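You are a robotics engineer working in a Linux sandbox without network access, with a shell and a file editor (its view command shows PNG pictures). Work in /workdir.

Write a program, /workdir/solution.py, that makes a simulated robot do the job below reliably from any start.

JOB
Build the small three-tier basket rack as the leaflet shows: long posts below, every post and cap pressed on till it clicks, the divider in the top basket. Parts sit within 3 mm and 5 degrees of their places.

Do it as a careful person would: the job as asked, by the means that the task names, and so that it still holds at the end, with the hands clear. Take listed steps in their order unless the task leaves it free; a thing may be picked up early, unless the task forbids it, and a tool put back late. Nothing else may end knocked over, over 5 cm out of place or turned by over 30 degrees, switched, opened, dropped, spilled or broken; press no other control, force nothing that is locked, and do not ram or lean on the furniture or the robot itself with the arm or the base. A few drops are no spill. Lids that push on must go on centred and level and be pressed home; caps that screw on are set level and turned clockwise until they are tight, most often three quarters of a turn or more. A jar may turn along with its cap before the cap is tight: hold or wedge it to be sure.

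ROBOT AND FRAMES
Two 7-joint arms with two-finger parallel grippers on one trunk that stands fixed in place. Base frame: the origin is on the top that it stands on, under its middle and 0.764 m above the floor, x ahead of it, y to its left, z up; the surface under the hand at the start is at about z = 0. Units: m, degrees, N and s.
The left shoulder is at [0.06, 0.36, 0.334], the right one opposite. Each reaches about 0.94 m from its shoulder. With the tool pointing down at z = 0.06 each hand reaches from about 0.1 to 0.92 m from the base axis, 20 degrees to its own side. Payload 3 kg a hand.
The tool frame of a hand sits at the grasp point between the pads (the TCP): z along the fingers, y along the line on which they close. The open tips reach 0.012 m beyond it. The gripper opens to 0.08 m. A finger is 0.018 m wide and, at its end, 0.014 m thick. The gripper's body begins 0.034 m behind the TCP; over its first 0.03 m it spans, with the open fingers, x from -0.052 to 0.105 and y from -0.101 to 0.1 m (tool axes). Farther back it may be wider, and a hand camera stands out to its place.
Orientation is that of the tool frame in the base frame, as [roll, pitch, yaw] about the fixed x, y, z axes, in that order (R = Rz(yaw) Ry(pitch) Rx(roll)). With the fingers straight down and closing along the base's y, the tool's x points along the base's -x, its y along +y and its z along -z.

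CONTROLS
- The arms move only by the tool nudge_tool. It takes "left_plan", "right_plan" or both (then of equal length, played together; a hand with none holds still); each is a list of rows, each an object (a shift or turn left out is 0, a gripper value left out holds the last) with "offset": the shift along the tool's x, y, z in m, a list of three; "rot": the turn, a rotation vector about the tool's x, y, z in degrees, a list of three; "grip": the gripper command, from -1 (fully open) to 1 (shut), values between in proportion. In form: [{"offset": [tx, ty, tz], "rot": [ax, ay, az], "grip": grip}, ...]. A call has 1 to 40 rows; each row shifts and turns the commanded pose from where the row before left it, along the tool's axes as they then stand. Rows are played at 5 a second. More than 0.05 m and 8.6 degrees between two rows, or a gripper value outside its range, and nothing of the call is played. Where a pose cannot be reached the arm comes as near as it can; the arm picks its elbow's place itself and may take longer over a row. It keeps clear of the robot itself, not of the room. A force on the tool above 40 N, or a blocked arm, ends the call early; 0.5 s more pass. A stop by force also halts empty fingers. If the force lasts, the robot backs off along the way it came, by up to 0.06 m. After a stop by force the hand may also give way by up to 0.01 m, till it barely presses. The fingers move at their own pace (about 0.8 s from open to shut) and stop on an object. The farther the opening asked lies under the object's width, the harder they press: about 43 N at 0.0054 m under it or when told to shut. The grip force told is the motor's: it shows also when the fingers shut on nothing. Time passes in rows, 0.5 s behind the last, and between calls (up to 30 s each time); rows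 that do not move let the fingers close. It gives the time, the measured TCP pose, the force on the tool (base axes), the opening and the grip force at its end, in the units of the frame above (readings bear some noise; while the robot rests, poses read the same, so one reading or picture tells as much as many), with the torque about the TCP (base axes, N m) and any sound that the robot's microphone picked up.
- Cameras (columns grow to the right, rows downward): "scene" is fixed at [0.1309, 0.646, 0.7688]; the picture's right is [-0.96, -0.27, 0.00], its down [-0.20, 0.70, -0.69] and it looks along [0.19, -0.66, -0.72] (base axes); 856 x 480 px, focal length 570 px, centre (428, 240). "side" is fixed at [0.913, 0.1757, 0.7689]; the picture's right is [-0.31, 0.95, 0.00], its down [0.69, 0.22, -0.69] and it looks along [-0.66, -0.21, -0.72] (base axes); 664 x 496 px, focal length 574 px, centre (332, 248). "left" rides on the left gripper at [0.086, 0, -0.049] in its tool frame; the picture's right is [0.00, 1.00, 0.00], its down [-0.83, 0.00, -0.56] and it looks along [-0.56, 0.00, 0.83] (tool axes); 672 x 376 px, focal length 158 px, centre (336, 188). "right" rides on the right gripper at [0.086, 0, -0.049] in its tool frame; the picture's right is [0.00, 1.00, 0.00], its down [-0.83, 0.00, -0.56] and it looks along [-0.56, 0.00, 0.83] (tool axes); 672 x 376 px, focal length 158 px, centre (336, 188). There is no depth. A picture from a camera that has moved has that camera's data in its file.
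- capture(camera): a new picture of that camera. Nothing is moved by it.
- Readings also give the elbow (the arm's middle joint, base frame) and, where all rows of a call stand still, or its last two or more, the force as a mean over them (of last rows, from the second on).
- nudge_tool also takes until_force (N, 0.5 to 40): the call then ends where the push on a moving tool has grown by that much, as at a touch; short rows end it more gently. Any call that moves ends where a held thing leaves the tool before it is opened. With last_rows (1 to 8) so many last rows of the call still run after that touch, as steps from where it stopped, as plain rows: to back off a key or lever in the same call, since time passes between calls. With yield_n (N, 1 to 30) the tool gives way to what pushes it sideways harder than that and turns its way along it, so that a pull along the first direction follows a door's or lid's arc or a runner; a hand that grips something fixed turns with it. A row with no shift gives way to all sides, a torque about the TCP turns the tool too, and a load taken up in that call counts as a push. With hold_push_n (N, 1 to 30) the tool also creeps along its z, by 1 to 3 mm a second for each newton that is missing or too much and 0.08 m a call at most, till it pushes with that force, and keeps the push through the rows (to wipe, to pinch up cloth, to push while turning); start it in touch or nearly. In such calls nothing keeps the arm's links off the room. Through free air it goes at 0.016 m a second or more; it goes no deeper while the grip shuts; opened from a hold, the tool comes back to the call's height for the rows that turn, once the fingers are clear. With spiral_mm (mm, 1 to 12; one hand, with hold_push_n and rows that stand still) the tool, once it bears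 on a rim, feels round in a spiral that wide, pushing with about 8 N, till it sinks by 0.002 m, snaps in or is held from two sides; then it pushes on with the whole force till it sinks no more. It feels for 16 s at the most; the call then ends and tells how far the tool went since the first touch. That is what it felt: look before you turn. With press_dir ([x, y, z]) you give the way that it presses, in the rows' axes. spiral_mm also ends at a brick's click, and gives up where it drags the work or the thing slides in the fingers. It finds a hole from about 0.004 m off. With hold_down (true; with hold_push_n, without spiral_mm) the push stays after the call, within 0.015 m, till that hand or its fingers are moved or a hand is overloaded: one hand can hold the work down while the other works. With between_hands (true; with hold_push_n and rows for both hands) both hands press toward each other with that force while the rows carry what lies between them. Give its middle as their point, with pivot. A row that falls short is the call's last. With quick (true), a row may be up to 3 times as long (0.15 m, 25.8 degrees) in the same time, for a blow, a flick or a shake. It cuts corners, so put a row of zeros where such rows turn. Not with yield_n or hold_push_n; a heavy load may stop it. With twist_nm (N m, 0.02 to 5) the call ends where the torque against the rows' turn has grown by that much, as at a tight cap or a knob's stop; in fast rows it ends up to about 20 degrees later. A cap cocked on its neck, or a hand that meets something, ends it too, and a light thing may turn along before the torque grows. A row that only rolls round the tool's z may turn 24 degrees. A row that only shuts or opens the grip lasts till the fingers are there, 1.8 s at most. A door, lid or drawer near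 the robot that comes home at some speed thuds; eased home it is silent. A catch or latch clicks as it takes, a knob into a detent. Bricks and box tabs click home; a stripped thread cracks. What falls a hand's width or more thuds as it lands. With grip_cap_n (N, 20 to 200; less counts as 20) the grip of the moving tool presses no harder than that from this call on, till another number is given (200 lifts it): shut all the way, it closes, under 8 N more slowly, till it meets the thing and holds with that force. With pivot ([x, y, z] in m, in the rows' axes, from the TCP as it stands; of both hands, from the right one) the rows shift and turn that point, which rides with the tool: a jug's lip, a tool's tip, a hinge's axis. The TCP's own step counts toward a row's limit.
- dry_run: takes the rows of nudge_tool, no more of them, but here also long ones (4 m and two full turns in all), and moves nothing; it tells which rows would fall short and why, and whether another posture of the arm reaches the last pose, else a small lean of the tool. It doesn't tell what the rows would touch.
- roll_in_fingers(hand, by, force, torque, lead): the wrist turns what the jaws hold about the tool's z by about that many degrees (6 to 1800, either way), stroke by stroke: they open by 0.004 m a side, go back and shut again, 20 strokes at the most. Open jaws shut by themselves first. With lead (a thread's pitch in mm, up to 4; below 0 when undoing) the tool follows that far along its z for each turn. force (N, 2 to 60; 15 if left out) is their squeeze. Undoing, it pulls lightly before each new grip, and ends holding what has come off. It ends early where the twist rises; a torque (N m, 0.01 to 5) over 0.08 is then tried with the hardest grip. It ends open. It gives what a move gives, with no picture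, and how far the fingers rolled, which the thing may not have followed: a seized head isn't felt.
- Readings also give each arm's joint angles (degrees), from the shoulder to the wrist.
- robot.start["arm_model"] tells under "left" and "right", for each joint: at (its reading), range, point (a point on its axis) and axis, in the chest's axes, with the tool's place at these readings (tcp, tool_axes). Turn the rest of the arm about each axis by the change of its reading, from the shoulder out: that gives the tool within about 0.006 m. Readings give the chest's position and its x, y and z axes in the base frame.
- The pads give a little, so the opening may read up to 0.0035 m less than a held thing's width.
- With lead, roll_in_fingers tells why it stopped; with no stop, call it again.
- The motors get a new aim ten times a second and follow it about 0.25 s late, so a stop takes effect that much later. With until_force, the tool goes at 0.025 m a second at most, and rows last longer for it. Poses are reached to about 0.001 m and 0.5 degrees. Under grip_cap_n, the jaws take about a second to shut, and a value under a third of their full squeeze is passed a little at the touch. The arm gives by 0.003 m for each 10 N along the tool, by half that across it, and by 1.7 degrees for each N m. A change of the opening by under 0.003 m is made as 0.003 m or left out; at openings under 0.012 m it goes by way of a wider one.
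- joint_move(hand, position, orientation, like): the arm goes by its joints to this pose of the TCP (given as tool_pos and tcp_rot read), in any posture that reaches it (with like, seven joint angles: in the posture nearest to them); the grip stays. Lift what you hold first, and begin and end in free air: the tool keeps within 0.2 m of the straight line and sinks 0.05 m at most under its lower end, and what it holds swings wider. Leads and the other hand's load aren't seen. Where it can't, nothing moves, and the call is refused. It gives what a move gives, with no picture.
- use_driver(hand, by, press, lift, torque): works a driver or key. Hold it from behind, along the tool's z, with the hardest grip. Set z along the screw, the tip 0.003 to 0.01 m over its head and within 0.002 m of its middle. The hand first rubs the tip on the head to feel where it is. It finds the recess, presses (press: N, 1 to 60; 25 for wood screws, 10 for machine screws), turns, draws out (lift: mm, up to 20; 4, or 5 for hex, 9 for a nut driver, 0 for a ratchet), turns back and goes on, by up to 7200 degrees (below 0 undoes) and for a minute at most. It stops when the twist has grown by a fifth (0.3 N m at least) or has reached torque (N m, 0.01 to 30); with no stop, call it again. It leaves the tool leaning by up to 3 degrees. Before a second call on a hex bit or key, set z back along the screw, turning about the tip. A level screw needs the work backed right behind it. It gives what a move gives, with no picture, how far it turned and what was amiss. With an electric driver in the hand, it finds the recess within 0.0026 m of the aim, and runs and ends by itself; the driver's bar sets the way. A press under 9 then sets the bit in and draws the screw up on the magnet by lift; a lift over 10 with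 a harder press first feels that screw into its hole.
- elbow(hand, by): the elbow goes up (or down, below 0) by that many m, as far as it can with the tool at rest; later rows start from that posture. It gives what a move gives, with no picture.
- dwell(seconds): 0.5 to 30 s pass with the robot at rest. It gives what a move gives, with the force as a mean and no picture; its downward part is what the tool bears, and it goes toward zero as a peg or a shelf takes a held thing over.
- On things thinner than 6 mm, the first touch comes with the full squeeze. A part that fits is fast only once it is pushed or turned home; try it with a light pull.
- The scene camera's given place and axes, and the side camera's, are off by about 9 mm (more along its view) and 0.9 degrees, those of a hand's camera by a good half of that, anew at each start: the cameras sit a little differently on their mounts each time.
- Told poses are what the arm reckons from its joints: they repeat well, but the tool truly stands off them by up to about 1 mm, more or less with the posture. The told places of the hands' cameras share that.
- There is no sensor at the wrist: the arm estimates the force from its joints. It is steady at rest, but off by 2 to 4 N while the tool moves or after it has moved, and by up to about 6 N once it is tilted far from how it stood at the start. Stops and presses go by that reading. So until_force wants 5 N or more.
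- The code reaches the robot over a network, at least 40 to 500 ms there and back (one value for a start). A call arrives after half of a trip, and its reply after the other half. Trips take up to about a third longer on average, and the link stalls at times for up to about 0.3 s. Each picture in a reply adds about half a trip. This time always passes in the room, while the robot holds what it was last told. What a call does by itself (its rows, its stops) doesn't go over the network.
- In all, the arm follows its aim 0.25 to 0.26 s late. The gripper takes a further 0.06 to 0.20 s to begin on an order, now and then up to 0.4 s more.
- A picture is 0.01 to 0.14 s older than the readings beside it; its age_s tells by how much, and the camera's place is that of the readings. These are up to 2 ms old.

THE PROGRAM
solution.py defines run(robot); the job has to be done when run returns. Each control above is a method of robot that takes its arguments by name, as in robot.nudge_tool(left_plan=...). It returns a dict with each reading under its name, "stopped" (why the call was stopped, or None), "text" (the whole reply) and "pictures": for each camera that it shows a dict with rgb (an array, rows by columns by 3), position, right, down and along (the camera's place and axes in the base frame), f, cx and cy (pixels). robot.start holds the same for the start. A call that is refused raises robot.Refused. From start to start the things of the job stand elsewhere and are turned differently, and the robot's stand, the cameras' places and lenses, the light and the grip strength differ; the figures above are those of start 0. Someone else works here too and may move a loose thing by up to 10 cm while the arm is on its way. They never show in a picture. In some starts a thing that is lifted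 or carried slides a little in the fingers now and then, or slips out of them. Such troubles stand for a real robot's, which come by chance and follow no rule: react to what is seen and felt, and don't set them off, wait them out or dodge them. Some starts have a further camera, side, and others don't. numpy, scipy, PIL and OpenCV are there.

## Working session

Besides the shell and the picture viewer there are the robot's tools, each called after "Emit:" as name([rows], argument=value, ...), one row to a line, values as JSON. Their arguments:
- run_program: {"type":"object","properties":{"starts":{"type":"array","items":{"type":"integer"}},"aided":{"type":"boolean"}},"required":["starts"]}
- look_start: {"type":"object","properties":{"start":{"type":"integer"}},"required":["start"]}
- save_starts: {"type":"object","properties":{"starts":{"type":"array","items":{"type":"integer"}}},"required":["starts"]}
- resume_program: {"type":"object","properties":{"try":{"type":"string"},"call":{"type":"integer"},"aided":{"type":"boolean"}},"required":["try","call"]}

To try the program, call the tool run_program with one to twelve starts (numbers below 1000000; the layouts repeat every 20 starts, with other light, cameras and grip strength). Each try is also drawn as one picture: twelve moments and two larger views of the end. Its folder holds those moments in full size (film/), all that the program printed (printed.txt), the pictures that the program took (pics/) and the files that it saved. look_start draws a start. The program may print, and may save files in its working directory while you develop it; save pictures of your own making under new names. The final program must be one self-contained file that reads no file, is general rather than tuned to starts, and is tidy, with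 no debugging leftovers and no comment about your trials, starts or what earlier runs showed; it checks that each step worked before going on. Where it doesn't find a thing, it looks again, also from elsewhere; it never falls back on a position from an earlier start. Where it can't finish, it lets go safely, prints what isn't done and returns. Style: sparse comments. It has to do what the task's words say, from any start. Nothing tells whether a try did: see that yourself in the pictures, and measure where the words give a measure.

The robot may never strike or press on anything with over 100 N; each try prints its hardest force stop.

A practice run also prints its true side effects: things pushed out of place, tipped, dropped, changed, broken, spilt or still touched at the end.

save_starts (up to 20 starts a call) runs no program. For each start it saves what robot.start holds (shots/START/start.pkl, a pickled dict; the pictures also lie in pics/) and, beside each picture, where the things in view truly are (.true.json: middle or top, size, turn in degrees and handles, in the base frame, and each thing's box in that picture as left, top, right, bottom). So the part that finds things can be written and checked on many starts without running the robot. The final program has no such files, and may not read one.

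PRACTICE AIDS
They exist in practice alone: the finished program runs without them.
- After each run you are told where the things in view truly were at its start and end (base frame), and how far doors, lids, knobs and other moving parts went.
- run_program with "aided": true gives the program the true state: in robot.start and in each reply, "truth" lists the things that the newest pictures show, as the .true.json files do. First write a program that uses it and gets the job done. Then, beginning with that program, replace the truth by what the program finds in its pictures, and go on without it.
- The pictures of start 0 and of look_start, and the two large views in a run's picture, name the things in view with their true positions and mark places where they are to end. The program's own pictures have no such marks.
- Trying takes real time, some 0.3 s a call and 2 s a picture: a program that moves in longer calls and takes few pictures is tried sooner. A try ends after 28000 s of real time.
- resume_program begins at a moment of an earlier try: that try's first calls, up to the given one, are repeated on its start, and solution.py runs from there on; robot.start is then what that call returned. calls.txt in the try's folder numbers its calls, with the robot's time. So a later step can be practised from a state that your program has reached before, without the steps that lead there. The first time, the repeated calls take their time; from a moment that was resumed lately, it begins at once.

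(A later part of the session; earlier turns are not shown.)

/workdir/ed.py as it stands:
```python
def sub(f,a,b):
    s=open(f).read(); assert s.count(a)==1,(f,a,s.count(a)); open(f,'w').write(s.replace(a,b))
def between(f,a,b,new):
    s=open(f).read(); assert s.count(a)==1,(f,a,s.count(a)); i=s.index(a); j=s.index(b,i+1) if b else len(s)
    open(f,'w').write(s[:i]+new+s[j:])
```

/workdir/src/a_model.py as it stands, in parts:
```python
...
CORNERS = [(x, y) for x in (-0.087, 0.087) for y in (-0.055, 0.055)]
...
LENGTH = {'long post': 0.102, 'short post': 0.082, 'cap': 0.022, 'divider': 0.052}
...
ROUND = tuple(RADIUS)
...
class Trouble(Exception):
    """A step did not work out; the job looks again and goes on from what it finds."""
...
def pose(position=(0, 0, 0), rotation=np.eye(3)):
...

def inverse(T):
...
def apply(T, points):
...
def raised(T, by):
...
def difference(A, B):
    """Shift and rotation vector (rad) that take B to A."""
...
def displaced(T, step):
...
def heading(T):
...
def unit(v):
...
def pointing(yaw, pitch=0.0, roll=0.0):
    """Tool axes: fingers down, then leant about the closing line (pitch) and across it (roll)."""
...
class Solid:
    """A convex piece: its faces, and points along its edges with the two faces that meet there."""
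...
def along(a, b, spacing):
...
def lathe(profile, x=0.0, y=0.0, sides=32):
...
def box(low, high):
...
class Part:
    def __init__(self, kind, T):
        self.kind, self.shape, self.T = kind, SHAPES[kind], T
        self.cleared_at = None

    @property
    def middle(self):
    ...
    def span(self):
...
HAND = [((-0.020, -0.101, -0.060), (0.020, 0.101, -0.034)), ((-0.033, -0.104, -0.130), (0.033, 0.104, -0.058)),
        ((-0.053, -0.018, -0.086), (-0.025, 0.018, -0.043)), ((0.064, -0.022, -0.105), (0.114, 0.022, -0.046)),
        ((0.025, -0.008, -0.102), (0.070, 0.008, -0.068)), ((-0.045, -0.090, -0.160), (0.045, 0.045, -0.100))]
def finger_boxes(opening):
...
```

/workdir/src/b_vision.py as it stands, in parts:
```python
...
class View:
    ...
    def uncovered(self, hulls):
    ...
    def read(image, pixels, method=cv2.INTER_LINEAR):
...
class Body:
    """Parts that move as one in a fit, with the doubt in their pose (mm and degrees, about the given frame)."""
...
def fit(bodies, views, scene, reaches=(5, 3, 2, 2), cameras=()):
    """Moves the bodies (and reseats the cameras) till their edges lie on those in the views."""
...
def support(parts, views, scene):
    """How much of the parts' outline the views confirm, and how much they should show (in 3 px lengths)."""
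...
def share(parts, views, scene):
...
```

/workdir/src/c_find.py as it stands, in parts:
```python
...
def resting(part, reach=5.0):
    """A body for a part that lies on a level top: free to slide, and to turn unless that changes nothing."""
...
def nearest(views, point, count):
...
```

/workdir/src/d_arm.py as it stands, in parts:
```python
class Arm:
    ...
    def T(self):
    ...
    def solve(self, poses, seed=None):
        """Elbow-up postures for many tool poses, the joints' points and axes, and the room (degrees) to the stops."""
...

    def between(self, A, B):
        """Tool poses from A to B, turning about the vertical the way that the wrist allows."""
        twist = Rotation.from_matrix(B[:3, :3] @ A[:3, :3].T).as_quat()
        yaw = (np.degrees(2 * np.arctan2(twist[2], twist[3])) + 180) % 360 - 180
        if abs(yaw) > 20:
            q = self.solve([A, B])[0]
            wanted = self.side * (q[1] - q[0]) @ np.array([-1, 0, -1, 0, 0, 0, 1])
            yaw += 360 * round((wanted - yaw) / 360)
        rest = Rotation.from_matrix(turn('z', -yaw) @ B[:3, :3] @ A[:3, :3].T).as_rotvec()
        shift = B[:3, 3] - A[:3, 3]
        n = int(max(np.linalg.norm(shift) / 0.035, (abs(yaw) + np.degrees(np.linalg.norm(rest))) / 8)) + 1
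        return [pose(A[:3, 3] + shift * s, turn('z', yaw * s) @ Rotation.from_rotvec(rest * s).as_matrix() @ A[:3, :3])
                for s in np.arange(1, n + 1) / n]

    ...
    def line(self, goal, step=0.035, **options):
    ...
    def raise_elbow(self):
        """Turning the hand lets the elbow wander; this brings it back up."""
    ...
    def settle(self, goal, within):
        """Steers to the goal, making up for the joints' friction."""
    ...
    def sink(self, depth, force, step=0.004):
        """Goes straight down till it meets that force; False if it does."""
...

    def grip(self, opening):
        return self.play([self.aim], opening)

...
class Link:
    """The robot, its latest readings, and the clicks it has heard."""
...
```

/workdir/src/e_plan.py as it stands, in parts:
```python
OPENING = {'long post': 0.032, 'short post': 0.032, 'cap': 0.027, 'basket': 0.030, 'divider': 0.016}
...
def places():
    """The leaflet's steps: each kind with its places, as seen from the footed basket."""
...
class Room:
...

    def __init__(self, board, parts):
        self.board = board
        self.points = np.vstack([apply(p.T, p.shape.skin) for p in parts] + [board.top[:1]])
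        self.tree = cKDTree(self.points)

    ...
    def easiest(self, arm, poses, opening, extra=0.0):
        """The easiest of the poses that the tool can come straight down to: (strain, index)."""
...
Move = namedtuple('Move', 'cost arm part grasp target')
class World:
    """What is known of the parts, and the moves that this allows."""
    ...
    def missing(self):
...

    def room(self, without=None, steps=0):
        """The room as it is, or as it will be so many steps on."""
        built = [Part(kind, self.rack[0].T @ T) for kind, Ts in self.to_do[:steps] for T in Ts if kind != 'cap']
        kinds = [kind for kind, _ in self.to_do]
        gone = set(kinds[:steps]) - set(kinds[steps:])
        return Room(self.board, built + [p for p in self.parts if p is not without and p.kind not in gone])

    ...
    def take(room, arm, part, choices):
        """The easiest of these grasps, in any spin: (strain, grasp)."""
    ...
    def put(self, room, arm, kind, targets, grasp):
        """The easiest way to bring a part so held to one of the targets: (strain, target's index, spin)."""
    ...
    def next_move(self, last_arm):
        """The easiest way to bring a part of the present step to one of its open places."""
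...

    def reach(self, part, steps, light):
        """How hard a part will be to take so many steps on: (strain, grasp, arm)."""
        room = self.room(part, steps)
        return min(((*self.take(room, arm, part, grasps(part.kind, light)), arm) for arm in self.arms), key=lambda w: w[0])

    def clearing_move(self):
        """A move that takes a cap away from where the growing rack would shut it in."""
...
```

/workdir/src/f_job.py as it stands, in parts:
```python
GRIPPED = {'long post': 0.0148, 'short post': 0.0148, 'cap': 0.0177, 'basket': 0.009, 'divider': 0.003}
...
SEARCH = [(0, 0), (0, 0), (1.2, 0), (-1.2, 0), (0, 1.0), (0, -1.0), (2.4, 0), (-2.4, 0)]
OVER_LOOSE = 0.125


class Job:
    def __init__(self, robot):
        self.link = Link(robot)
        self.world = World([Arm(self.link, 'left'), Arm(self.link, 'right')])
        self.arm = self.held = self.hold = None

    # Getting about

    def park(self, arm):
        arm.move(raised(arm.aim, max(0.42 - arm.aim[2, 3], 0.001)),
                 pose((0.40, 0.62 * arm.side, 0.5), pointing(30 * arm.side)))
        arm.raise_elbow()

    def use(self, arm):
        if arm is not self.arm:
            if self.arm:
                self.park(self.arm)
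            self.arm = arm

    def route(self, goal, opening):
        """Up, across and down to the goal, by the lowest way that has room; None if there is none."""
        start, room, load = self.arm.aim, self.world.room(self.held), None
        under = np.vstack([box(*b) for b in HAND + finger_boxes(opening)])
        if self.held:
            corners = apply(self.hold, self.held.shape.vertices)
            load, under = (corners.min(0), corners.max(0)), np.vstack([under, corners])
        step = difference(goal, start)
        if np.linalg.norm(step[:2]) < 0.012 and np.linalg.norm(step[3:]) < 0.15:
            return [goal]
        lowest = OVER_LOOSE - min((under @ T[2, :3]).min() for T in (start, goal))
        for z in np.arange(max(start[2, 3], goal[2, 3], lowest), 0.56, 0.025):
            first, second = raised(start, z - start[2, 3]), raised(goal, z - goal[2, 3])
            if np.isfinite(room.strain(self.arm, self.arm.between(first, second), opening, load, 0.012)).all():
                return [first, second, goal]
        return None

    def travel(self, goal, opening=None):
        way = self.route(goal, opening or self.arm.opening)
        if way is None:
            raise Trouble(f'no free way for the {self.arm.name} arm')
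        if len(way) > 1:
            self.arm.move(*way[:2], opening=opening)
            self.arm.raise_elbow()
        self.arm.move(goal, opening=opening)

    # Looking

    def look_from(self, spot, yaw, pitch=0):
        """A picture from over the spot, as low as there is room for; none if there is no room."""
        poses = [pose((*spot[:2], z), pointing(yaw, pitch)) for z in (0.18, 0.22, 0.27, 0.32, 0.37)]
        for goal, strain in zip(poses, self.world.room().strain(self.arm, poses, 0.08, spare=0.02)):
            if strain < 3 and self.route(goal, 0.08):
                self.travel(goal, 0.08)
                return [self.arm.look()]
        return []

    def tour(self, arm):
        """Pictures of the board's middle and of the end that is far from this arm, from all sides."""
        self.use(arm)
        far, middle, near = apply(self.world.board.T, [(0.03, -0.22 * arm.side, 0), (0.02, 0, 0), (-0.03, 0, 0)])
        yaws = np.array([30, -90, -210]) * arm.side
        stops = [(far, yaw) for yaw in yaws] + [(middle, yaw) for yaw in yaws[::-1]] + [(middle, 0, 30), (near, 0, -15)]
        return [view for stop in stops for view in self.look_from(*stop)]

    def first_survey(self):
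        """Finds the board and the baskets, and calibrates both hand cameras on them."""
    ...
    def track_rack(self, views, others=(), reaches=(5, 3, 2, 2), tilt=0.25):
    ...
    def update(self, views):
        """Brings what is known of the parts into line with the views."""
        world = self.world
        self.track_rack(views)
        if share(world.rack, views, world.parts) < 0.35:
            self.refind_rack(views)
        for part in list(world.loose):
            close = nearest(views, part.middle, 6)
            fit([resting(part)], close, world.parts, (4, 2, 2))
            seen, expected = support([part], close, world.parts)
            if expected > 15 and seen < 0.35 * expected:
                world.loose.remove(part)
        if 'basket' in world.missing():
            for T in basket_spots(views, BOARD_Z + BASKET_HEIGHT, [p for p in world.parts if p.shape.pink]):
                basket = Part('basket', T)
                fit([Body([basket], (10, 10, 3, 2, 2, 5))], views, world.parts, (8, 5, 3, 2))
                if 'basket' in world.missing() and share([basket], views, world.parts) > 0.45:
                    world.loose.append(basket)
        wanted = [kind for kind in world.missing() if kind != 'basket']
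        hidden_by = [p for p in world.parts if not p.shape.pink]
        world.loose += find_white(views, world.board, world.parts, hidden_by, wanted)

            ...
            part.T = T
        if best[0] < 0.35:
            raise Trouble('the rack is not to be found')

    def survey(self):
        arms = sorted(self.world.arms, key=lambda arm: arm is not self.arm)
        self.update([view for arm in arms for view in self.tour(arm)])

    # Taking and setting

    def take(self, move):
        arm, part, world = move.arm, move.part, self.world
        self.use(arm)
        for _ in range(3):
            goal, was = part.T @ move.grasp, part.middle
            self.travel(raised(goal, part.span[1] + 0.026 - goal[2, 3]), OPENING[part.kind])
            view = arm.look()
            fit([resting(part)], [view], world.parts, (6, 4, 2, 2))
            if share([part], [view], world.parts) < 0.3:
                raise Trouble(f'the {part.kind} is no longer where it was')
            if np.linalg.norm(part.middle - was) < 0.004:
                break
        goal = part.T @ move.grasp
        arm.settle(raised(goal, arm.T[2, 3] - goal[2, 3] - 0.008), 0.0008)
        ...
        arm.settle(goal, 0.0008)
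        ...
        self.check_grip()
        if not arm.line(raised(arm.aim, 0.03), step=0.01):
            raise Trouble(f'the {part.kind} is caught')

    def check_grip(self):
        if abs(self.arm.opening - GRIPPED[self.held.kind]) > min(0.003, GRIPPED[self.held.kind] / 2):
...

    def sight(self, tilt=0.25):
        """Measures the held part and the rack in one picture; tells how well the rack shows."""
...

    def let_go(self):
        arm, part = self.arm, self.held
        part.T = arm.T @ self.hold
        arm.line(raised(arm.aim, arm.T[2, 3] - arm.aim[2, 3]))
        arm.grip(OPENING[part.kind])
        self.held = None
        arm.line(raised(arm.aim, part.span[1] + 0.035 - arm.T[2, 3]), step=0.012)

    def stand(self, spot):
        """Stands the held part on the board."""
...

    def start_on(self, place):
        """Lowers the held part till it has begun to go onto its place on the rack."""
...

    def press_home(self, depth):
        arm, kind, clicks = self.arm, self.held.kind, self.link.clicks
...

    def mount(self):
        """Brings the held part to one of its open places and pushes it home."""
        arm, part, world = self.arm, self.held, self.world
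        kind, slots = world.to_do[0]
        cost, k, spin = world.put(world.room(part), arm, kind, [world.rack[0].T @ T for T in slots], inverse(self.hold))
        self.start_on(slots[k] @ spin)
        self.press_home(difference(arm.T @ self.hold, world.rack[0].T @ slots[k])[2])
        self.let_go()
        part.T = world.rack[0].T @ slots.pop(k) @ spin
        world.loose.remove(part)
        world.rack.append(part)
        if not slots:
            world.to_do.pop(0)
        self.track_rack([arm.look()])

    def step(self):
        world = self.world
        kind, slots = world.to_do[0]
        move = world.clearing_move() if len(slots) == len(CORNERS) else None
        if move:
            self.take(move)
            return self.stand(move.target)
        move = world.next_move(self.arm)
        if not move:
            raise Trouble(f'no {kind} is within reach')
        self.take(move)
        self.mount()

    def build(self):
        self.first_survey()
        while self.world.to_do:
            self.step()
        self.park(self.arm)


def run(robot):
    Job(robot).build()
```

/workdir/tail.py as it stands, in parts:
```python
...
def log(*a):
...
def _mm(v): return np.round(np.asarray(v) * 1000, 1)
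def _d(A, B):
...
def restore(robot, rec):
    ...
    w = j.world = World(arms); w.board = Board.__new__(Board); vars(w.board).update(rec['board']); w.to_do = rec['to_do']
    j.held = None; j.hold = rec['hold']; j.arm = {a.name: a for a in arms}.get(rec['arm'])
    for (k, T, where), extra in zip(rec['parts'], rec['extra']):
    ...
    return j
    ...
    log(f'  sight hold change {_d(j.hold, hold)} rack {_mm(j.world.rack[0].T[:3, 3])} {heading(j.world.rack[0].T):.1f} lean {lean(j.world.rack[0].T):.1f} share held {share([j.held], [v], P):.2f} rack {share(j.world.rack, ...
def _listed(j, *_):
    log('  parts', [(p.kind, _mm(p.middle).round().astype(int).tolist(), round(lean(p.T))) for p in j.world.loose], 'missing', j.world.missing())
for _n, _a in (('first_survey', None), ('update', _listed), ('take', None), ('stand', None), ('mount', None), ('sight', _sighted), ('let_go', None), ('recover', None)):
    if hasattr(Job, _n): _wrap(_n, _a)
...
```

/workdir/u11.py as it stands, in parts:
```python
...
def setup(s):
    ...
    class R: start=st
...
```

View /workdir/runs/012_start0/film/06_194s.png

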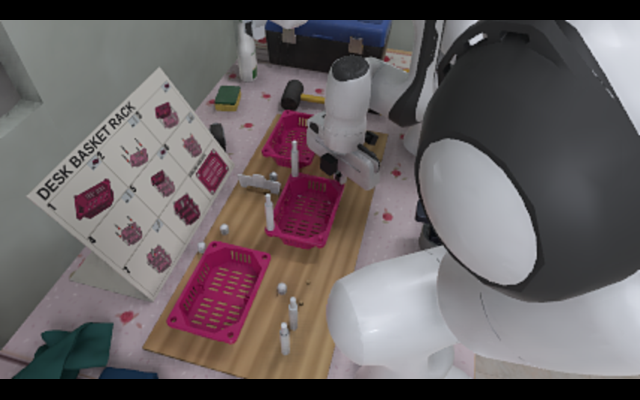

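```bash
cd /workdir && python3 - <<'EOF'
from ed import *
sub('src/a_model.py',"        self.cleared_at = None\n","        self.clicked, self.cleared_at = False, None\n")
sub('src/d_arm.py','''    def between(self, A, B):''','''    def skin(self, T):
        """Points on the hand, the wrist and the forearm, with the tool at T."""
        joints = self.solve([T])[1][0]
        spine = [T[:3, 3] - T[:3, 2] * 0.15, T[:3, 3] - T[:3, 2] * 0.24, joints[4], joints[3]]
        middles = [p for a, b in zip(spine, spine[1:]) for p, _ in along(a, b, 0.03)]
        ball = np.array(lathe([(0.055 * np.cos(a), 0.055 * np.sin(a)) for a in np.linspace(-1.3, 1.3, 7)], sides=14))
        hand = np.vstack([Solid(box(*b), 0.01).edges[:, 0] for b in HAND])
        return np.vstack([apply(T, hand)] + [ball + middle for middle in middles])

    def between(self, A, B):''')
sub('src/d_arm.py','''    def grip(self, opening):''','''    def rise(self, height, step=0.012):
        goal = raised(self.aim, height)
        if not any(self.line(goal, step=step) for _ in range(3)):
            raise Trouble(f'the {self.name} hand is caught')

    def ease(self):
        """Takes the push off without leaving the spot."""
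        self.line(displaced(self.aim, difference(self.T, self.aim) * 0.9), step=0.02)

    def press(self, most, travel):
        """Pushes straight down, harder and harder, till there is a click; False if none comes."""
        start, clicks = self.T, self.link.clicks
        while self.link.clicks == clicks and self.push < most and self.T[2, 3] > start[2, 3] - travel:
            # The arm gives sideways under load, which would tip the rack.
            steady = displaced(self.aim, difference(start, self.T) * (1, 1, 0, 1, 1, 1))
            if not self.line(raised(steady, -0.0014 if self.push < most - 8 else -0.0008)):
                break
        return self.link.clicks > clicks

    def grip(self, opening):''')
sub('src/e_plan.py','''    def __init__(self, board, parts):
        self.board = board
        self.points = np.vstack([apply(p.T, p.shape.skin) for p in parts] + [board.top[:1]])''','''    def __init__(self, board, parts, more=()):
        self.board = board
        self.points = np.vstack([apply(p.T, p.shape.skin) for p in parts] + [board.top[:1], *more])''')
sub('src/e_plan.py','''    def room(self, without=None, steps=0):''','''    def room(self, without=None, steps=0, more=()):''')
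sub('src/e_plan.py','''if p is not without and p.kind not in gone])''','''if p is not without and p.kind not in gone], more)''')
sub('src/e_plan.py','''    def reach(self, part, steps, light):''','''    def touch(self, arm, part, more=()):
        """The easiest way to set shut fingertips on a post or cap of the rack: (strain, tool pose)."""
        top, leans = apply(part.T, (0, 0, LENGTH[part.kind])), (0, -10, 10, -20, 20)
        poses = np.array([pose(top - 0.012 * R[:, 2], R) for R in
                          (pointing(*angles) for angles in product(range(0, 360, 20), leans, leans))])
        outward = unit((top - self.rack[0].middle) * (1, 1, 0))
        drawback = (np.arccos(np.minimum(-poses[:, 2, 2], 1)) / 0.3) ** 2 + 0.6 * (1 - poses[:, :3, 0] @ outward)
        cost, i = self.room(part, more=more).easiest(arm, poses, 0.0, drawback)
        return cost, poses[i]

    def touch_both(self, pair):
        """The easiest way to have a hand on each of two parts: (arm, part, tool pose) for each."""
        ways = []
        for (first, second), (one, other) in product((self.arms, self.arms[::-1]), (pair, pair[::-1])):
            if (one.middle[1] - other.middle[1]) * first.side > -0.03:
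                cost, A = self.touch(first, one)
                more, B = self.touch(second, other, [first.skin(A)])
                ways.append((cost + more, [(first, one, A), (second, other, B)]))
        cost, way = min(ways, key=lambda w: w[0])
        return way if np.isfinite(cost) else None

    def reach(self, part, steps, light):''')
between('src/f_job.py',"class Job:","    def look_from(",'''class Job:
    def __init__(self, robot):
        self.link = Link(robot)
        self.world = World([Arm(self.link, 'left'), Arm(self.link, 'right')])
        self.arm = self.helper = self.held = self.hold = None

    # Getting about

    def park(self, arm):
        arm.move(raised(arm.aim, max(0.42 - arm.aim[2, 3], 0.001)),
                 pose((0.40, 0.62 * arm.side, 0.5), pointing(30 * arm.side)))
        arm.raise_elbow()

    def use(self, arm):
        """Makes this the working arm, with the other one out of the way."""
        for other in (self.arm, self.helper):
            if other not in (arm, None):
                self.park(other)
        self.arm, self.helper = arm, None

    def route(self, goal, opening):
        """Up, across and down to the goal, by the lowest way that has room; None if there is none."""
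        start, load = self.arm.aim, None
        room = self.world.room(self.held, more=[self.helper.skin(self.helper.T)] if self.helper else [])
        under = np.vstack([box(*b) for b in HAND + finger_boxes(opening)])
        if self.held:
            corners = apply(self.hold, self.held.shape.vertices)
            load, under = (corners.min(0), corners.max(0)), np.vstack([under, corners])
        step = difference(goal, start)
        if np.linalg.norm(step[:2]) < 0.012 and np.linalg.norm(step[3:]) < 0.15:
            return [goal]
        lowest = OVER_LOOSE - min((under @ T[2, :3]).min() for T in (start, goal))
        for z in np.arange(max(start[2, 3], goal[2, 3], lowest), 0.56, 0.025):
            first, second = raised(start, z - start[2, 3]), raised(goal, z - goal[2, 3])
            if np.isfinite(room.strain(self.arm, self.arm.between(first, second), opening, load, 0.012)).all():
                return [first, second, goal]
        return None

    def travel(self, goal, opening=None):
        way = self.route(goal, self.arm.opening if opening is None else opening)
        if way is None:
            raise Trouble(f'no free way for the {self.arm.name} arm')
        if len(way) > 1:
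            self.arm.move(*way[:2], opening=opening)
            self.arm.raise_elbow()
        if len(way) == 1 or np.linalg.norm(difference(goal, self.arm.aim)) > 0.002:
            self.arm.move(goal, opening=opening)

    # Looking

    def look(self):
        """A picture of the scene; what is in the hand only hides it."""
        view = self.arm.look()
        if self.held:
            view.free *= view.uncovered([apply(view.tool @ self.hold, s.vertices) for s in self.held.shape.solids])
        return view

''')
between('src/f_job.py',"    def look_from(","    def tour(",'''    def look_from(self, spot, yaw, pitch=0):
        """A picture from over the spot, as low as there is room for; none if there is no room."""
        poses = [pose((*spot[:2], z + 0.08 * bool(self.held)), pointing(yaw, pitch)) for z in (0.18, 0.22, 0.27, 0.32, 0.37)]
        for goal, strain in zip(poses, self.world.room(self.held).strain(self.arm, poses, 0.08, spare=0.02)):
            if strain < 3.5 and self.route(goal, 0.08):
                self.travel(goal, None if self.held else 0.08)
                return [self.look()]
        return []

''')
between('src/f_job.py',"        for part in list(world.loose):","        if 'basket' in world.missing():",'''        scene = [p for p in world.parts if p is not self.held]
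        for part in [p for p in world.loose if p is not self.held]:
            close = nearest(views, part.middle, 6)
            fit([resting(part)], close, scene, (4, 2, 2))
            seen, expected = support([part], close, scene)
            if expected > 15 and seen < 0.35 * expected:
                world.loose.remove(part)
''')
between('src/f_job.py',"    def survey(self):","    # Taking and setting",'''    def survey(self):
        """Looks round from where the hand is, and all over if something is still missing."""
        world = self.world
        if not world.rack:
            return self.first_survey()
        here = apply(world.board.T, np.clip(apply(inverse(world.board.T), self.arm.T[:3, 3]), (-0.03, -0.25, 0), (0.05, 0.25, 0)))
        views = [view for yaw in (30, -90, -210) for view in self.look_from(here, yaw * self.arm.side)]
        self.update(views)
        if world.missing() and not self.held:
            self.update([view for arm in sorted(world.arms, key=lambda a: a is not self.arm) for view in self.tour(arm)])

''')
sub('src/f_job.py','''        if not arm.line(raised(arm.aim, 0.03), step=0.01):
            raise Trouble(f'the {part.kind} is caught')
''','''        arm.rise(0.03)
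''')
between('src/f_job.py',"    def let_go(","    def stand(",'''    def let_go(self):
        arm, part = self.arm, self.held
        part.T = arm.T @ self.hold
        arm.ease()
        arm.grip(OPENING[part.kind])
        self.held = None
        arm.rise(part.span[1] + 0.035 - arm.T[2, 3])

''')
between('src/f_job.py',"    def press_home(",None,'''    def mount(self):
        """Brings the held part to one of its open places and pushes it home."""
        arm, part, world = self.arm, self.held, self.world
        kind, slots = world.to_do[0]
        cost, k, spin = world.put(world.room(part), arm, kind, [world.rack[0].T @ T for T in slots], inverse(self.hold))
        clicks = self.link.clicks
        self.start_on(slots[k] @ spin)
        arm.sink(difference(arm.T @ self.hold, world.rack[0].T @ slots[k])[2] + 0.001, 5, step=0.0015)
        # The bare footed basket would tip under a push on one corner; its posts are pressed in pairs.
        if kind in ('short post', 'cap') and self.link.clicks == clicks:
            arm.press(30, 0.004)
        part.clicked = self.link.clicks > clicks
        self.let_go()
        part.T = world.rack[0].T @ slots.pop(k) @ spin
        world.loose.remove(part)
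        world.rack.append(part)
        self.track_rack([arm.look()])

    def press_pair(self, part):
        """Presses a post or cap home while the other hand holds down the opposite corner."""
        world = self.world
        opposite = max((p for p in world.rack if p.kind == part.kind), key=lambda p: np.linalg.norm(p.middle - part.middle))
        touches = world.touch_both([part, opposite])
        if not touches:
            raise Trouble(f'the hands cannot both get at the {part.kind}s')
        for arm, _, goal in sorted(touches, key=lambda t: t[0] is not self.arm):
            if arm is not self.arm:
                self.arm, self.helper = arm, self.arm
            self.travel(raised(goal, 0.02), 0.0)
        for arm, one, goal in touches:
            arm.settle(raised(goal, 0.004), 0.001)
            if arm.sink(0.008, 5, step=0.001) and arm.push < 3:
                raise Trouble(f'the {one.kind} is not under the fingers')
        for arm, one, _ in touches:
            if not one.clicked:
                one.clicked = arm.press(35, 0.004)
                arm.ease()
        for arm, _, _ in touches:
            arm.rise(0.025)
        self.track_rack([self.look()])
        if not (part.clicked and opposite.clicked):
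            raise Trouble(f'a {part.kind} did not click')

    def step(self):
        world = self.world
        kind, slots = world.to_do[0]
        if not slots:
            unclicked = [p for p in world.rack if p.kind in ROUND and not p.clicked]
            return self.press_pair(unclicked[0]) if unclicked else world.to_do.pop(0)
        if not self.held:
            move = world.clearing_move() if len(slots) == len(CORNERS) else None
            self.errand = move or world.next_move(self.arm)
            if not self.errand:
                raise Trouble(f'no {kind} is within reach')
            self.take(self.errand)
        if isinstance(self.errand.target, np.ndarray):
            self.stand(self.errand.target)
        else:
            self.mount()

    def back_off(self):
        if self.held and not self.gripped():
            self.world.loose.remove(self.held)
            self.held = None
        for arm in filter(None, (self.arm, self.helper)):
            arm.aim = arm.T
            arm.rise(0.04)
        if self.arm:
            self.use(self.arm)

    def build(self):
        for attempt in range(ATTEMPTS):
            try:
                self.back_off()
                self.survey()
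                while self.world.to_do:
                    self.step()
                break
            except Trouble as trouble:
                print(f'Looking again: {trouble}.')
        self.use(None)


def run(robot):
    Job(robot).build()
''')
between('src/f_job.py',"    def check_grip(","    def sight(",'''    def gripped(self):
        return abs(self.arm.opening - GRIPPED[self.held.kind]) < min(0.003, GRIPPED[self.held.kind] / 2)

    def check_grip(self):
        if not self.gripped():
            raise Trouble(f'the {self.held.kind} is not in the fingers')

''')
sub('src/f_job.py',"OVER_LOOSE = 0.125\n","OVER_LOOSE = 0.125\nATTEMPTS = 3\n")
sub('src/f_job.py',"self.arm = self.helper = self.held = self.hold = None","self.arm = self.helper = self.held = self.hold = self.errand = None")
sub('tail.py',"('recover', None))","('back_off', None), ('press_pair', None))")
sub('tail.py',"('take', None), ('stand', None), ('mount', None)","('take', None), ('stand', None), ('mount', _mounted)")
sub('tail.py',"def _listed(",'''def _mounted(j, *_):
    v = _S['view']; P = j.world.parts; p = j.world.rack[-1]; q = Part(p.kind, p.T.copy()); Q = [x for x in P if x is not p] + [q]
    fit([Body([q], (2, 2, 3, 3, 3, 2 if p.kind not in ROUND else 0.01))], [v], Q, (4, 2, 2))
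    log('  mounted', p.kind, 'clicked', p.clicked, 'off', _d(q.T, p.T), f'share {share([p], [v], P):.2f} rack {_mm(j.world.rack[0].T[:3, 3])} {heading(j.world.rack[0].T):.1f}')
def _listed(''')
sub('tail.py',"j.held = None; j.hold","j.held = j.helper = None; j.errand = Move(0, 0, 0, 0, 0); j.hold")
EOF
./mk.sh; cat > w2.py <<'EOF'
from snaps import *
from u11 import setup
for s in (0,7,13,16,18):
    r=setup(s); w=r if isinstance(r,World) else None
    print(type(r)); break
EOF
cat u11.py | head -30
```

```text
built
from dev import *
def setup(s):
    st=pickle.load(open(f'shots/{s}/start.pkl','rb'))
    class R: start=st
    L=Link(R); arms=[Arm(L,'left'),Arm(L,'right')]; P=truth(s)
    F=[p for p in P if p.kind=='footed basket'][0]; D=[p for p in P if p.kind=='long post']
    D.sort(key=lambda p:p.T[1,3]); a=np.degrees(np.arctan2(*(D[-1].T[:2,3]-D[0].T[:2,3])[::-1]))-90
    b=Board.__new__(Board); b.T=pose(D[0].T[:3,3],turn('z',a))@pose((0.086,-0.165,0)); b.half=np.array([0.168,0.377])
    st=np.linspace(-1,1,15); b.top=apply(b.T,[(x*b.half[0],y*b.half[1],0) for x in st for y in st]); b.leaflet=b.behind(0.015,30,0)
    return arms,P,F,b
def ang(T): return round(float(np.degrees(np.arctan2(-T[0,1],T[1,1])))),round(float(np.degrees(np.arcsin(-T[2,0]))))
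if __name__=='__main__':
  for s in map(int,sys.argv[1:]):
    arms,P,F,b=setup(s); t=time.time()
    full=[F]+[Part(k,F.T@T) for k,Ts in places() for T in Ts if k!='divider']
    out=[]
    for p in P:
        if p.kind in('cap','divider'):
            rest=[q for q in P if q.kind in ('cap','divider') and q is not p and p.kind=='cap']
            r=Room(b,full+rest); c=min((c,a.name[0],ang(p.T@g)) for a in arms for c,g in ways_to_take(r,a,p))
            txt=f'{p.kind[0]}{(p.T[:2,3]*1000).round().astype(int)} {c[0]:.1f}{c[1]}{c[2]}'
            if c[0]>2.5 and p.kind=='cap':
                r=Room(b,[q for q in P if q is not p]); c=min((c,a.name[0],ang(p.T@g)) for a in arms for c,g in ways_to_take(r,a,p)); txt+=f' NOW {c[0]:.1f}{c[2]}'
            out.append(txt)
    print(s,round(time.time()-t),' | '.join(out),flush=True)
```

```bash
cd /workdir && cat > w2.py <<'EOF'
from dev import *
from u11 import setup,ang
for s in (0,7,13,16,17,18):
    arms,P,F,b=setup(s); w=World(arms); w.board=b; w.rack=[F]+[Part('long post',F.T@T) for T in places()[0][1]]; w.loose=[p for p in P if p.kind not in('long post','footed basket')]
    for pair in ((1,4),(2,3)):
        t=time.time(); r=w.touch_both([w.rack[i] for i in pair])
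        print(s,round(time.time()-t,1),r and [(a.name[0],(T[:3,3]*1000).round().tolist(),T[:3,0].round(1).tolist(),T[:3,2].round(2).tolist(),a.solve([T])[0][0].round().tolist()) for a,p,T in r], r and round(cKDTree(r[0][0].skin(r[0][2])).query(r[1][0].skin(r[1][2]))[0].min(),3))
EOF
python3 w2.py
```

```text
0 0.9 [('r', [365.0, -67.0, 174.0], [0.5, -0.9, 0.0], [0.0, 0.0, -1.0], [33.0, -5.0, 11.0, 152.0, 2.0, 33.0, -77.0]), ('l', [255.0, 107.0, 174.0], [-0.2, 1.0, 0.0], [0.0, 0.0, -1.0], [43.0, -23.0, 12.0, 170.0, 9.0, 34.0, -34.0])] 0.094
0 0.9 [('l', [365.0, 107.0, 174.0], [0.5, 0.9, 0.0], [0.0, 0.0, -1.0], [30.0, -9.0, 10.0, 156.0, 3.0, 33.0, -82.0]), ('r', [255.0, -67.0, 174.0], [-0.5, -0.9, 0.0], [0.0, 0.0, -1.0], [45.0, -17.0, 13.0, 164.0, 7.0, 33.0, -9.0])] 0.097
7 0.9 [('l', [251.0, 26.0, 174.0], [-0.5, 0.9, 0.0], [0.0, 0.0, -1.0], [47.0, -11.0, 15.0, 158.0, 5.0, 33.0, -4.0]), ('r', [361.0, -148.0, 174.0], [0.2, -1.0, 0.0], [0.0, 0.0, -1.0], [27.0, -14.0, 8.0, 161.0, 4.0, 33.0, -68.0])] 0.094
7 0.9 [('r', [252.0, -146.0, 174.0], [-0.5, -0.9, 0.2], [-0.09, -0.15, -0.98], [38.0, -25.0, 13.0, 169.0, 5.0, 46.0, -14.0]), ('l', [363.0, 27.0, 174.0], [0.8, 0.6, -0.2], [-0.13, -0.11, -0.98], [38.0, -0.0, 8.0, 146.0, 17.0, 37.0, -108.0])] 0.091
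13 0.9 [('l', [255.0, 17.0, 174.0], [-0.5, 0.9, 0.0], [0.0, 0.0, -1.0], [46.0, -10.0, 15.0, 157.0, 5.0, 33.0, -3.0]), ('r', [369.0, -155.0, 174.0], [0.2, -1.0, 0.0], [0.0, 0.0, -1.0], [26.0, -14.0, 8.0, 161.0, 4.0, 33.0, -69.0])] 0.094
13 0.9 [('r', [260.0, -155.0, 174.0], [-0.5, -0.9, 0.2], [-0.09, -0.15, -0.98], [36.0, -25.0, 12.0, 169.0, 4.0, 46.0, -16.0]), ('l', [366.0, 21.0, 174.0], [0.2, 1.0, -0.2], [-0.03, -0.17, -0.98], [39.0, -1.0, 9.0, 149.0, 18.0, 27.0, -68.0])] 0.088
16 0.9 [('r', [322.0, -119.0, 174.0], [0.5, -0.9, 0.0], [0.0, 0.0, -1.0], [34.0, -16.0, 10.0, 163.0, 5.0, 33.0, -81.0]), ('l', [212.0, 55.0, 174.0], [-0.2, 1.0, 0.0], [0.0, 0.0, -1.0], [51.0, -19.0, 15.0, 166.0, 9.0, 33.0, -23.0])] 0.094
16 0.9 [('r', [213.0, -117.0, 174.0], [-0.5, -0.9, 0.2], [-0.09, -0.15, -0.98], [46.0, -25.0, 14.0, 168.0, 8.0, 46.0, -8.0]), ('l', [324.0, 56.0, 174.0], [0.8, 0.6, -0.2], [-0.13, -0.11, -0.98], [40.0, -8.0, 7.0, 154.0, 19.0, 35.0, -109.0])] 0.091
17 0.9 [('l', [253.0, 19.0, 174.0], [-0.5, 0.9, 0.0], [0.0, 0.0, -1.0], [47.0, -10.0, 15.0, 157.0, 5.0, 33.0, -3.0]), ('r', [361.0, -156.0, 174.0], [0.5, -0.9, 0.0], [-0.15, -0.09, -0.98], [26.0, -10.0, 8.0, 155.0, 3.0, 45.0, -88.0])] 0.098
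17 0.9 [('r', [251.0, -153.0, 174.0], [-0.5, -0.9, 0.2], [-0.09, -0.15, -0.98], [38.0, -26.0, 12.0, 170.0, 5.0, 46.0, -15.0]), ('l', [364.0, 18.0, 174.0], [0.8, 0.6, -0.2], [-0.13, -0.11, -0.98], [38.0, 1.0, 9.0, 144.0, 17.0, 37.0, -107.0])] 0.091
18 0.9 [('l', [256.0, 155.0, 174.0], [-0.5, 0.9, 0.2], [-0.09, 0.15, -0.98], [37.0, -26.0, 12.0, 169.0, 4.0, 46.0, -16.0]), ('r', [365.0, -19.0, 174.0], [0.2, -1.0, -0.2], [-0.03, 0.17, -0.98], [39.0, -1.0, 9.0, 149.0, 18.0, 27.0, -68.0])] 0.09
18 0.9 [('r', [255.0, -17.0, 174.0], [-0.5, -0.9, 0.0], [0.0, 0.0, -1.0], [46.0, -10.0, 15.0, 157.0, 5.0, 33.0, -3.0]), ('l', [365.0, 157.0, 174.0], [0.2, 1.0, 0.0], [0.0, 0.0, -1.0], [26.0, -14.0, 8.0, 162.0, 4.0, 33.0, -69.0])] 0.089
```

```bash
cd /workdir && cat > lg.py <<'EOF'
# python3 lg.py RUN [all] : compact event log
import sys,re,glob
for d in sorted(glob.glob(f'/workdir/runs/{sys.argv[1]}*')):
    print('==',d.split('/')[-1]); out=[]; last=''
    try: L=open(d+'/log.txt').read().splitlines()
    except OSError: continue
    for l in L:
        m=re.match(r'  #(\d+) t(\d+)',l)
        if m:
            last=f'#{m[1]}'
            if 'heard' in l: out.append('*'+l.split('heard:')[1].split('|')[0].strip())
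            if 'stopped' in l and 'as much as was asked' not in l: out.append(f'[{last} '+l[l.index('stopped'):][:90]+']')
        elif l.startswith('take'):
            w=l.split(); out.append(f"\n{last} take {l[5:].split('[')[0]}{'L' if 'left' in l else 'R'} c{w[w.index('cost')+1]}")
        elif l.startswith('  sight'):
            v=[float(x) for x in l.split('[')[1].split(']')[0].split()]; big=max(map(abs,v[:3]))>1.5 or max(map(abs,v[3:]))>2
            out.append('s'+(str(v) if big else ''))
        elif l.startswith('  mounted'):
            out.append('ok'+l.split('off')[1].split('rack')[0].rstrip() if 'basket' in l or 'divider' in l else 'ok')
        elif l.startswith('TROUBLE'): out.append(f'\n{last} '+l)
        elif l.startswith(('stand','press_pair')): out.append(('\n'+last+' ' if l[0]=='p' else '')+l.strip())
        elif l.startswith('  parts'): out.append('upd missing'+l.split('missing')[1])
        elif l.startswith('Traceback') or 'Error' in l: out.append('\n'+l)
        elif l.startswith('  note'): out.append(l[6:])
    print(' '.join(out)); print('end',[l[:14] for l in L if l.startswith('  #') and ' t' in l][-1:])
EOF
```

```text
(no output)
```

Emit:
run_program(starts=[0,1,2,3], aided=true)

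```text
start 0: the program ran to its end; ended at 425 s after 272 calls; force stops 0; side effects: none; picture: runs/013_start0/film.png
truly, at the start (base frame, m): small footed basket middle [0.31, 0.02, 0.041], turned -90.0 degrees; small basket middle [0.41, 0.265, 0.032], turned -90.0 degrees; small basket middle [0.41, -0.225, 0.032], turned -90.0 degrees; basket divider middle [0.45, -0.04, 0.035], turned -90.0 degrees; long post middle [0.26, 0.185, 0.06], turned -90.0 degrees; long post middle [0.26, 0.235, 0.06], turned -90.0 degrees; long post middle [0.26, 0.285, 0.06], turned -90.0 degrees; long post middle [0.26, 0.335, 0.06], turned -90.0 degrees; short post middle [0.26, -0.145, 0.05], turned -90.0 degrees; short post middle [0.26, -0.195, 0.05], turned -90.0 degrees; short post middle [0.26, -0.245, 0.05], turned -90.0 degrees; short post middle [0.26, -0.295, 0.05], turned -90.0 degrees; post cap middle [0.43, -0.087, 0.02], turned 64.0 degrees; post cap middle [0.505, 0.167, 0.02], turned 63.0 degrees; post cap middle [0.479, 0.107, 0.02], turned -170.0 degrees; post cap middle [0.306, 0.217, 0.02], turned -78.0 degrees
truly, at the end (base frame, m): small footed basket middle [0.312, 0.022, 0.041], turned -92.0 degrees; small basket middle [0.312, 0.022, 0.127], turned -93.0 degrees; small basket middle [0.41, -0.225, 0.032], turned -90.0 degrees; basket divider middle [0.45, -0.04, 0.035], turned -90.0 degrees; long post middle [0.363, -0.067, 0.111], turned -97.0 degrees; long post middle [0.37, 0.107, 0.111], turned -27.0 degrees; long post middle [0.261, 0.111, 0.111], turned 172.0 degrees; long post middle [0.253, -0.063, 0.111], turned -149.0 degrees; short post middle [0.26, -0.145, 0.05], turned -90.0 degrees; short post middle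 [0.26, -0.195, 0.05], turned -90.0 degrees; short post middle [0.26, -0.245, 0.05], turned -90.0 degrees; short post middle [0.26, -0.295, 0.05], turned -90.0 degrees; post cap middle [0.401, 0.282, 0.02], turned 154.0 degrees; post cap middle [0.441, 0.259, 0.02], turned -7.0 degrees; post cap middle [0.48, 0.239, 0.02], turned -150.0 degrees; post cap middle [0.306, 0.217, 0.02], turned -78.0 degrees
Looking again: right arm falls short.
views)
    ~~~~~~~~~~~~~~~~^^^^^^^
  File "solution.py", line 1153, in refind_rack
    for spot, spin in product(basket_spots(views, top.T[2, 3]), spins('basket')):
                              ~~~~~~~~~~~~^^^^^^^^^^^^^^^^^^^^
  File "solution.py", line 484, in basket_spots
    pink = section(views, z, filled, unhidden(views, hidden_by))[::2, ::2]
           ~~~~~~~^^^^^^^^^^^^^^^^^^^^^^^^^^^^^^^^^^^^^^^^^^^^^^
  File "solution.py", line 408, in section
    return (total / weights).astype(np.float32)
           ^^^^^^^^^^^^^^^^^^^^^^^^
AttributeError: 'float' object has no attribute 'astype'

cpu 40 calls 272

start 1: the program ran to its end; ended at 782 s after 514 calls; force stops 1, the hardest at 41 N; side effects: rack basket0 is still touched; picture: runs/013_start1/film.png
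truly, at the start (base frame, m): small footed basket middle [0.307, -0.055, 0.041], turned -90.0 degrees; small basket middle [0.408, 0.19, 0.032], turned -90.0 degrees; small basket middle [0.399, -0.316, 0.032], turned -125.0 degrees; basket divider middle [0.446, -0.116, 0.035], turned -90.0 degrees; long post middle [0.258, 0.111, 0.06], turned -90.0 degrees; long post middle [0.258, 0.161, 0.06], turned -90.0 degrees; long post middle [0.259, 0.211, 0.06], turned -90.0 degrees; long post middle [0.259, 0.261, 0.06], turned -90.0 degrees; short post middle [0.256, -0.219, 0.05], turned -90.0 degrees; short post middle [0.255, -0.269, 0.05], turned -90.0 degrees; short post middle [0.255, -0.319, 0.05], turned -90.0 degrees; short post middle [0.254, -0.369, 0.05], turned -90.0 degrees; post cap middle [0.422, 0.045, 0.02], turned -90.0 degrees; post cap middle [0.467, 0.056, 0.02], turned 171.0 degrees; post cap middle [0.482, -0.066, 0.02], turned -48.0 degrees; post cap middle [0.511, 0.078, 0.02], turned -65.0 degrees
truly, at the end (base frame, m): small footed basket middle [0.304, -0.057, 0.041], turned -91.0 degrees; small basket middle [0.43, 0.568, 0.456], turned 30.0 degrees; small basket middle [0.304, -0.057, 0.127], turned -91.0 degrees; basket divider middle [0.446, -0.116, 0.035], turned -90.0 degrees; long post middle [0.361, 0.029, 0.111], turned -32.0 degrees; long post middle [0.251, 0.032, 0.111], turned 157.0 degrees; long post middle [0.357, -0.145, 0.111], turned -113.0 degrees; long post middle [0.247, -0.142, 0.111], turned -163.0 degrees; short post middle [0.247, -0.142, 0.192], turned 129.0 degrees; short post middle [0.361, 0.029, 0.192], turned -142.0 degrees; short post middle [0.357, -0.145, 0.192], turned -162.0 degrees; short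 post middle [0.251, 0.032, 0.192], turned -23.0 degrees; post cap middle [0.42, -0.3, 0.02], turned -171.0 degrees; post cap middle [0.467, 0.056, 0.02], turned 171.0 degrees; post cap middle [0.482, -0.261, 0.02], turned -68.0 degrees; post cap middle [0.511, 0.078, 0.02], turned -65.0 degrees
Looking again: left arm falls short.
Looking again: no free way for the left arm.
Looking again: the left hand met something.
cpu 61 calls 514

start 2: the program ran to its end; ended at 445 s after 271 calls; force stops 0; side effects: none; picture: runs/013_start2/film.png
truly, at the start (base frame, m): small footed basket middle [0.302, 0.019, 0.041], turned -92.0 degrees; small basket middle [0.408, 0.262, 0.032], turned -92.0 degrees; small basket middle [0.436, -0.24, 0.032], turned 11.0 degrees; basket divider middle [0.44, -0.044, 0.035], turned -92.0 degrees; long post middle [0.256, 0.186, 0.06], turned -92.0 degrees; long post middle [0.258, 0.236, 0.06], turned -92.0 degrees; long post middle [0.259, 0.286, 0.06], turned -92.0 degrees; long post middle [0.26, 0.336, 0.06], turned -92.0 degrees; short post middle [0.247, -0.144, 0.05], turned -92.0 degrees; short post middle [0.246, -0.194, 0.05], turned -92.0 degrees; short post middle [0.244, -0.244, 0.05], turned -92.0 degrees; short post middle [0.243, -0.294, 0.05], turned -92.0 degrees; post cap middle [0.296, 0.181, 0.02], turned -32.0 degrees; post cap middle [0.41, -0.096, 0.02], turned 139.0 degrees; post cap middle [0.414, 0.038, 0.02], turned -11.0 degrees; post cap middle [0.471, -0.103, 0.02], turned -71.0 degrees
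truly, at the end (base frame, m): small footed basket middle [0.303, 0.018, 0.041], turned -92.0 degrees; small basket middle [0.294, 0.013, 0.145], turned -86.0 degrees; small basket middle [0.436, -0.24, 0.032], turned 11.0 degrees; basket divider middle [0.44, -0.044, 0.035], turned -92.0 degrees; long post middle [0.356, -0.07, 0.111], turned -104.0 degrees; long post middle [0.361, 0.104, 0.111], turned -27.0 degrees; long post middle [0.251, 0.107, 0.111], turned 174.0 degrees; long post middle [0.246, -0.067, 0.111], turned -159.0 degrees; short post middle [0.247, -0.144, 0.05], turned -92.0 degrees; short post middle [0.246, -0.194, 0.05], turned -92.0 degrees; short post middle [0.244, -0.244, 0.05], turned -92.0 degrees; short post middle [0.243, -0.294, 0.05], turned -92.0 degrees; post cap middle [0.296, 0.181, 0.02], turned -32.0 degrees; post cap middle [0.41, -0.096, 0.02], turned 139.0 degrees; post cap middle [0.414, 0.038, 0.02], turned -11.0 degrees; post cap middle [0.471, -0.103, 0.02], turned -71.0 degrees
Looking again: right arm: stopped in row 6 (right hand): the held thing left the tool; the commanded pose is now the measured one.
Looking again: the rack is no longer where it was.
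Looking again: right arm: stopped in row 2 (right hand): the held thing left the tool; the commanded pose is now the measured one.
cpu 34 calls 271

start 3: the program ran to its end; ended at 1012 s after 516 calls; force stops 1, the hardest at 40 N; side effects: rack knob1 is still touched; picture: runs/013_start3/film.png
truly, at the start (base frame, m): small footed basket middle [0.31, 0.02, 0.041], turned -90.0 degrees; small basket middle [0.41, 0.265, 0.032], turned -90.0 degrees; small basket middle [0.41, -0.225, 0.032], turned -90.0 degrees; basket divider middle [0.45, -0.04, 0.035], turned -90.0 degrees; long post middle [0.26, 0.185, 0.06], turned -90.0 degrees; long post middle [0.26, 0.235, 0.06], turned -90.0 degrees; long post middle [0.26, 0.285, 0.06], turned -90.0 degrees; long post middle [0.26, 0.335, 0.06], turned -90.0 degrees; short post middle [0.26, -0.145, 0.05], turned -90.0 degrees; short post middle [0.26, -0.195, 0.05], turned -90.0 degrees; short post middle [0.26, -0.245, 0.05], turned -90.0 degrees; short post middle [0.26, -0.295, 0.05], turned -90.0 degrees; post cap middle [0.507, 0.124, 0.02], turned 13.0 degrees; post cap middle [0.423, -0.068, 0.02], turned 142.0 degrees; post cap middle [0.467, 0.091, 0.02], turned -14.0 degrees; post cap middle [0.468, 0.008, 0.02], turned -126.0 degrees
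truly, at the end (base frame, m): small footed basket middle [0.309, 0.015, 0.041], turned -89.0 degrees; small basket middle [0.31, 0.015, 0.127], turned -89.0 degrees; small basket middle [0.309, 0.015, 0.198], turned -89.0 degrees; basket divider middle [0.45, -0.04, 0.035], turned -90.0 degrees; long post middle [0.366, -0.071, 0.111], turned -94.0 degrees; long post middle [0.363, 0.103, 0.111], turned -21.0 degrees; long post middle [0.253, 0.101, 0.111], turned 162.0 degrees; long post middle [0.256, -0.073, 0.111], turned -158.0 degrees; short post middle [0.256, -0.073, 0.192], turned 151.0 degrees; short post middle [0.363, 0.103, 0.192], turned -139.0 degrees; short post middle [0.366, -0.071, 0.192], turned -159.0 degrees; short post middle [0.253, 0.101, 0.192], turned -21.0 degrees; post cap middle [0.366, -0.071, 0.232], turned -151.0 degrees; post cap middle [0.4, 0.619, 0.497], turned 51.0 degrees; post cap middle [0.363, 0.103, 0.232], turned -23.0 degrees; post cap middle [0.481, 0.279, 0.02], turned 14.0 degrees
Looking again: the cap is no longer where it was.
Looking again: the rack is no longer where it was.
Looking again: the rack is not to be found.
cpu 69 calls 516
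```

```bash
cd /workdir; ls runs | tail -4; python3 lg.py '01[3-6]'
```

```text
013_start0
013_start1
013_start2
013_start3
== 013_start0
upd missing [] 
#50 take long post R c1.5 s s ok 
#71 take long post R c2.0 s s ok 
#96 take long post R c2.5 s s ok 
#115 take long post R c3.2 s s ok 
#139 press_pair *snap *snap 
#165 press_pair *snap *snap 
#192 take basket R c2.5 s[-0.0, -1.6, 1.1, 0.1, 0.1, -0.2] s s ok [-0. -0. -0.  0. -0. -0.] share 0.87 
#219 take cap L c0.6 stand 
#235 take cap L c1.5 stand 
#251 take cap R c2.7 stand 
#268 take short post L c2.5 
#271 TROUBLE in take: right arm falls short 
Traceback (most recent call last): 
AttributeError: 'float' object has no attribute 'astype'
end ['  #272 t425 r4']
== 013_start1
upd missing ['cap'] 
#50 take long post R c1.6 s s ok 
#72 take long post R c2.2 s s ok 
#97 take long post R c2.7 s s ok 
#116 take long post R c4.0 s s ok 
#141 press_pair *snap *snap 
#163 press_pair *snap *snap 
#188 take basket R c3.0 s s s ok [-0.2 -0.3 -0.3  0.1  0.3 -0.1] share 0.79 
#216 take cap L c1.9 stand 
#233 take cap L c2.7 stand 
#250 take short post L c1.9 s s s *snap ok 
#288 take short post L c2.4 s s *snap ok 
#322 take short post L c2.6 s s s *snap ok 
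#359 take short post L c2.8 
#361 TROUBLE in take: left arm falls short upd missing ['cap'] upd missing [] 
#421 take short post L c3.3 
#424 TROUBLE in take: no free way for the left arm upd missing [] 
#431 take short post L c2.9 s s *snap ok 
#459 take basket L c3.4 s s s s s s s [#512 stopped in row 1 (left hand): the force on the tool passed its limit at 41 N (the readings] 
#512 TROUBLE in mount: the left hand met something
end ['  #514 t782 le']
== 013_start2
upd missing [] 
#50 take long post R c1.6 s s ok 
#75 take long post R c2.0 s s ok 
#94 take long post R c2.5 s s ok 
#115 take long post R c3.3 s s ok 
#135 press_pair *snap *snap 
#160 press_pair *snap *snap 
#186 take basket R c2.5 [#196 stopped in row 6 (right hand): the held thing left the tool; the commanded pose is now the] 
#196 TROUBLE in mount: right arm: stopped in row 6 (right hand): the held thing left the tool; the commanded pose is now the measured one upd missing [] 
#207 take basket R c2.4 s s s s s s s 
#260 TROUBLE in mount: the rack is no longer where it was upd missing [] [#270 stopped in row 2 (right hand): the held thing left the tool; the commanded pose is now the] 
#270 TROUBLE in mount: right arm: stopped in row 2 (right hand): the held thing left the tool; the commanded pose is now the measured one
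end ['  #271 t445 r2']
== 013_start3
upd missing [] 
#49 take cap L c3.4 stand 
#68 take long post R c1.9 s s ok 
#94 take long post R c2.0 s s ok 
#117 take long post R c2.5 s[-1.6, -0.2, 1.6, 0.0, -1.3, 0.0] s ok 
#142 take long post R c3.2 s[-1.8, -0.6, 1.2, 0.5, -1.4, 0.0] s ok 
#165 press_pair *snap *snap 
#190 press_pair *snap *snap 
#217 take basket R c2.5 s s s ok [ 0.1 -0.  -0.1  0.  -0.   0. ] share 0.91 
#245 take cap L c1.4 stand 
#262 take cap L c1.2 stand 
#278 take cap L c1.9 
#281 TROUBLE in take: the cap is no longer where it was upd missing [] 
#288 take cap L c2.5 stand [#301 stopped in row 6 (left hand): the force on the tool passed its limit at 40 N (the readings] 
#304 take short post L c2.2 s s *snap ok 
#335 take short post L c2.4 s s *snap ok 
#365 take short post L c2.6 s s *snap ok 
#390 take short post L c3.4 s s *snap ok 
#419 take basket L c2.9 s s s ok [ 0.  0. -0. -0. -0. -0.] share 0.90 
#441 take cap L c3.4 s s *snap ok 
#471 take cap L c3.5 s s *snap ok 
#494 take cap L c4.2 s 
#505 TROUBLE in mount: the rack is no longer where it was 
#514 TROUBLE in update: the rack is not to be found
end ['  #516 t1012 l']
```

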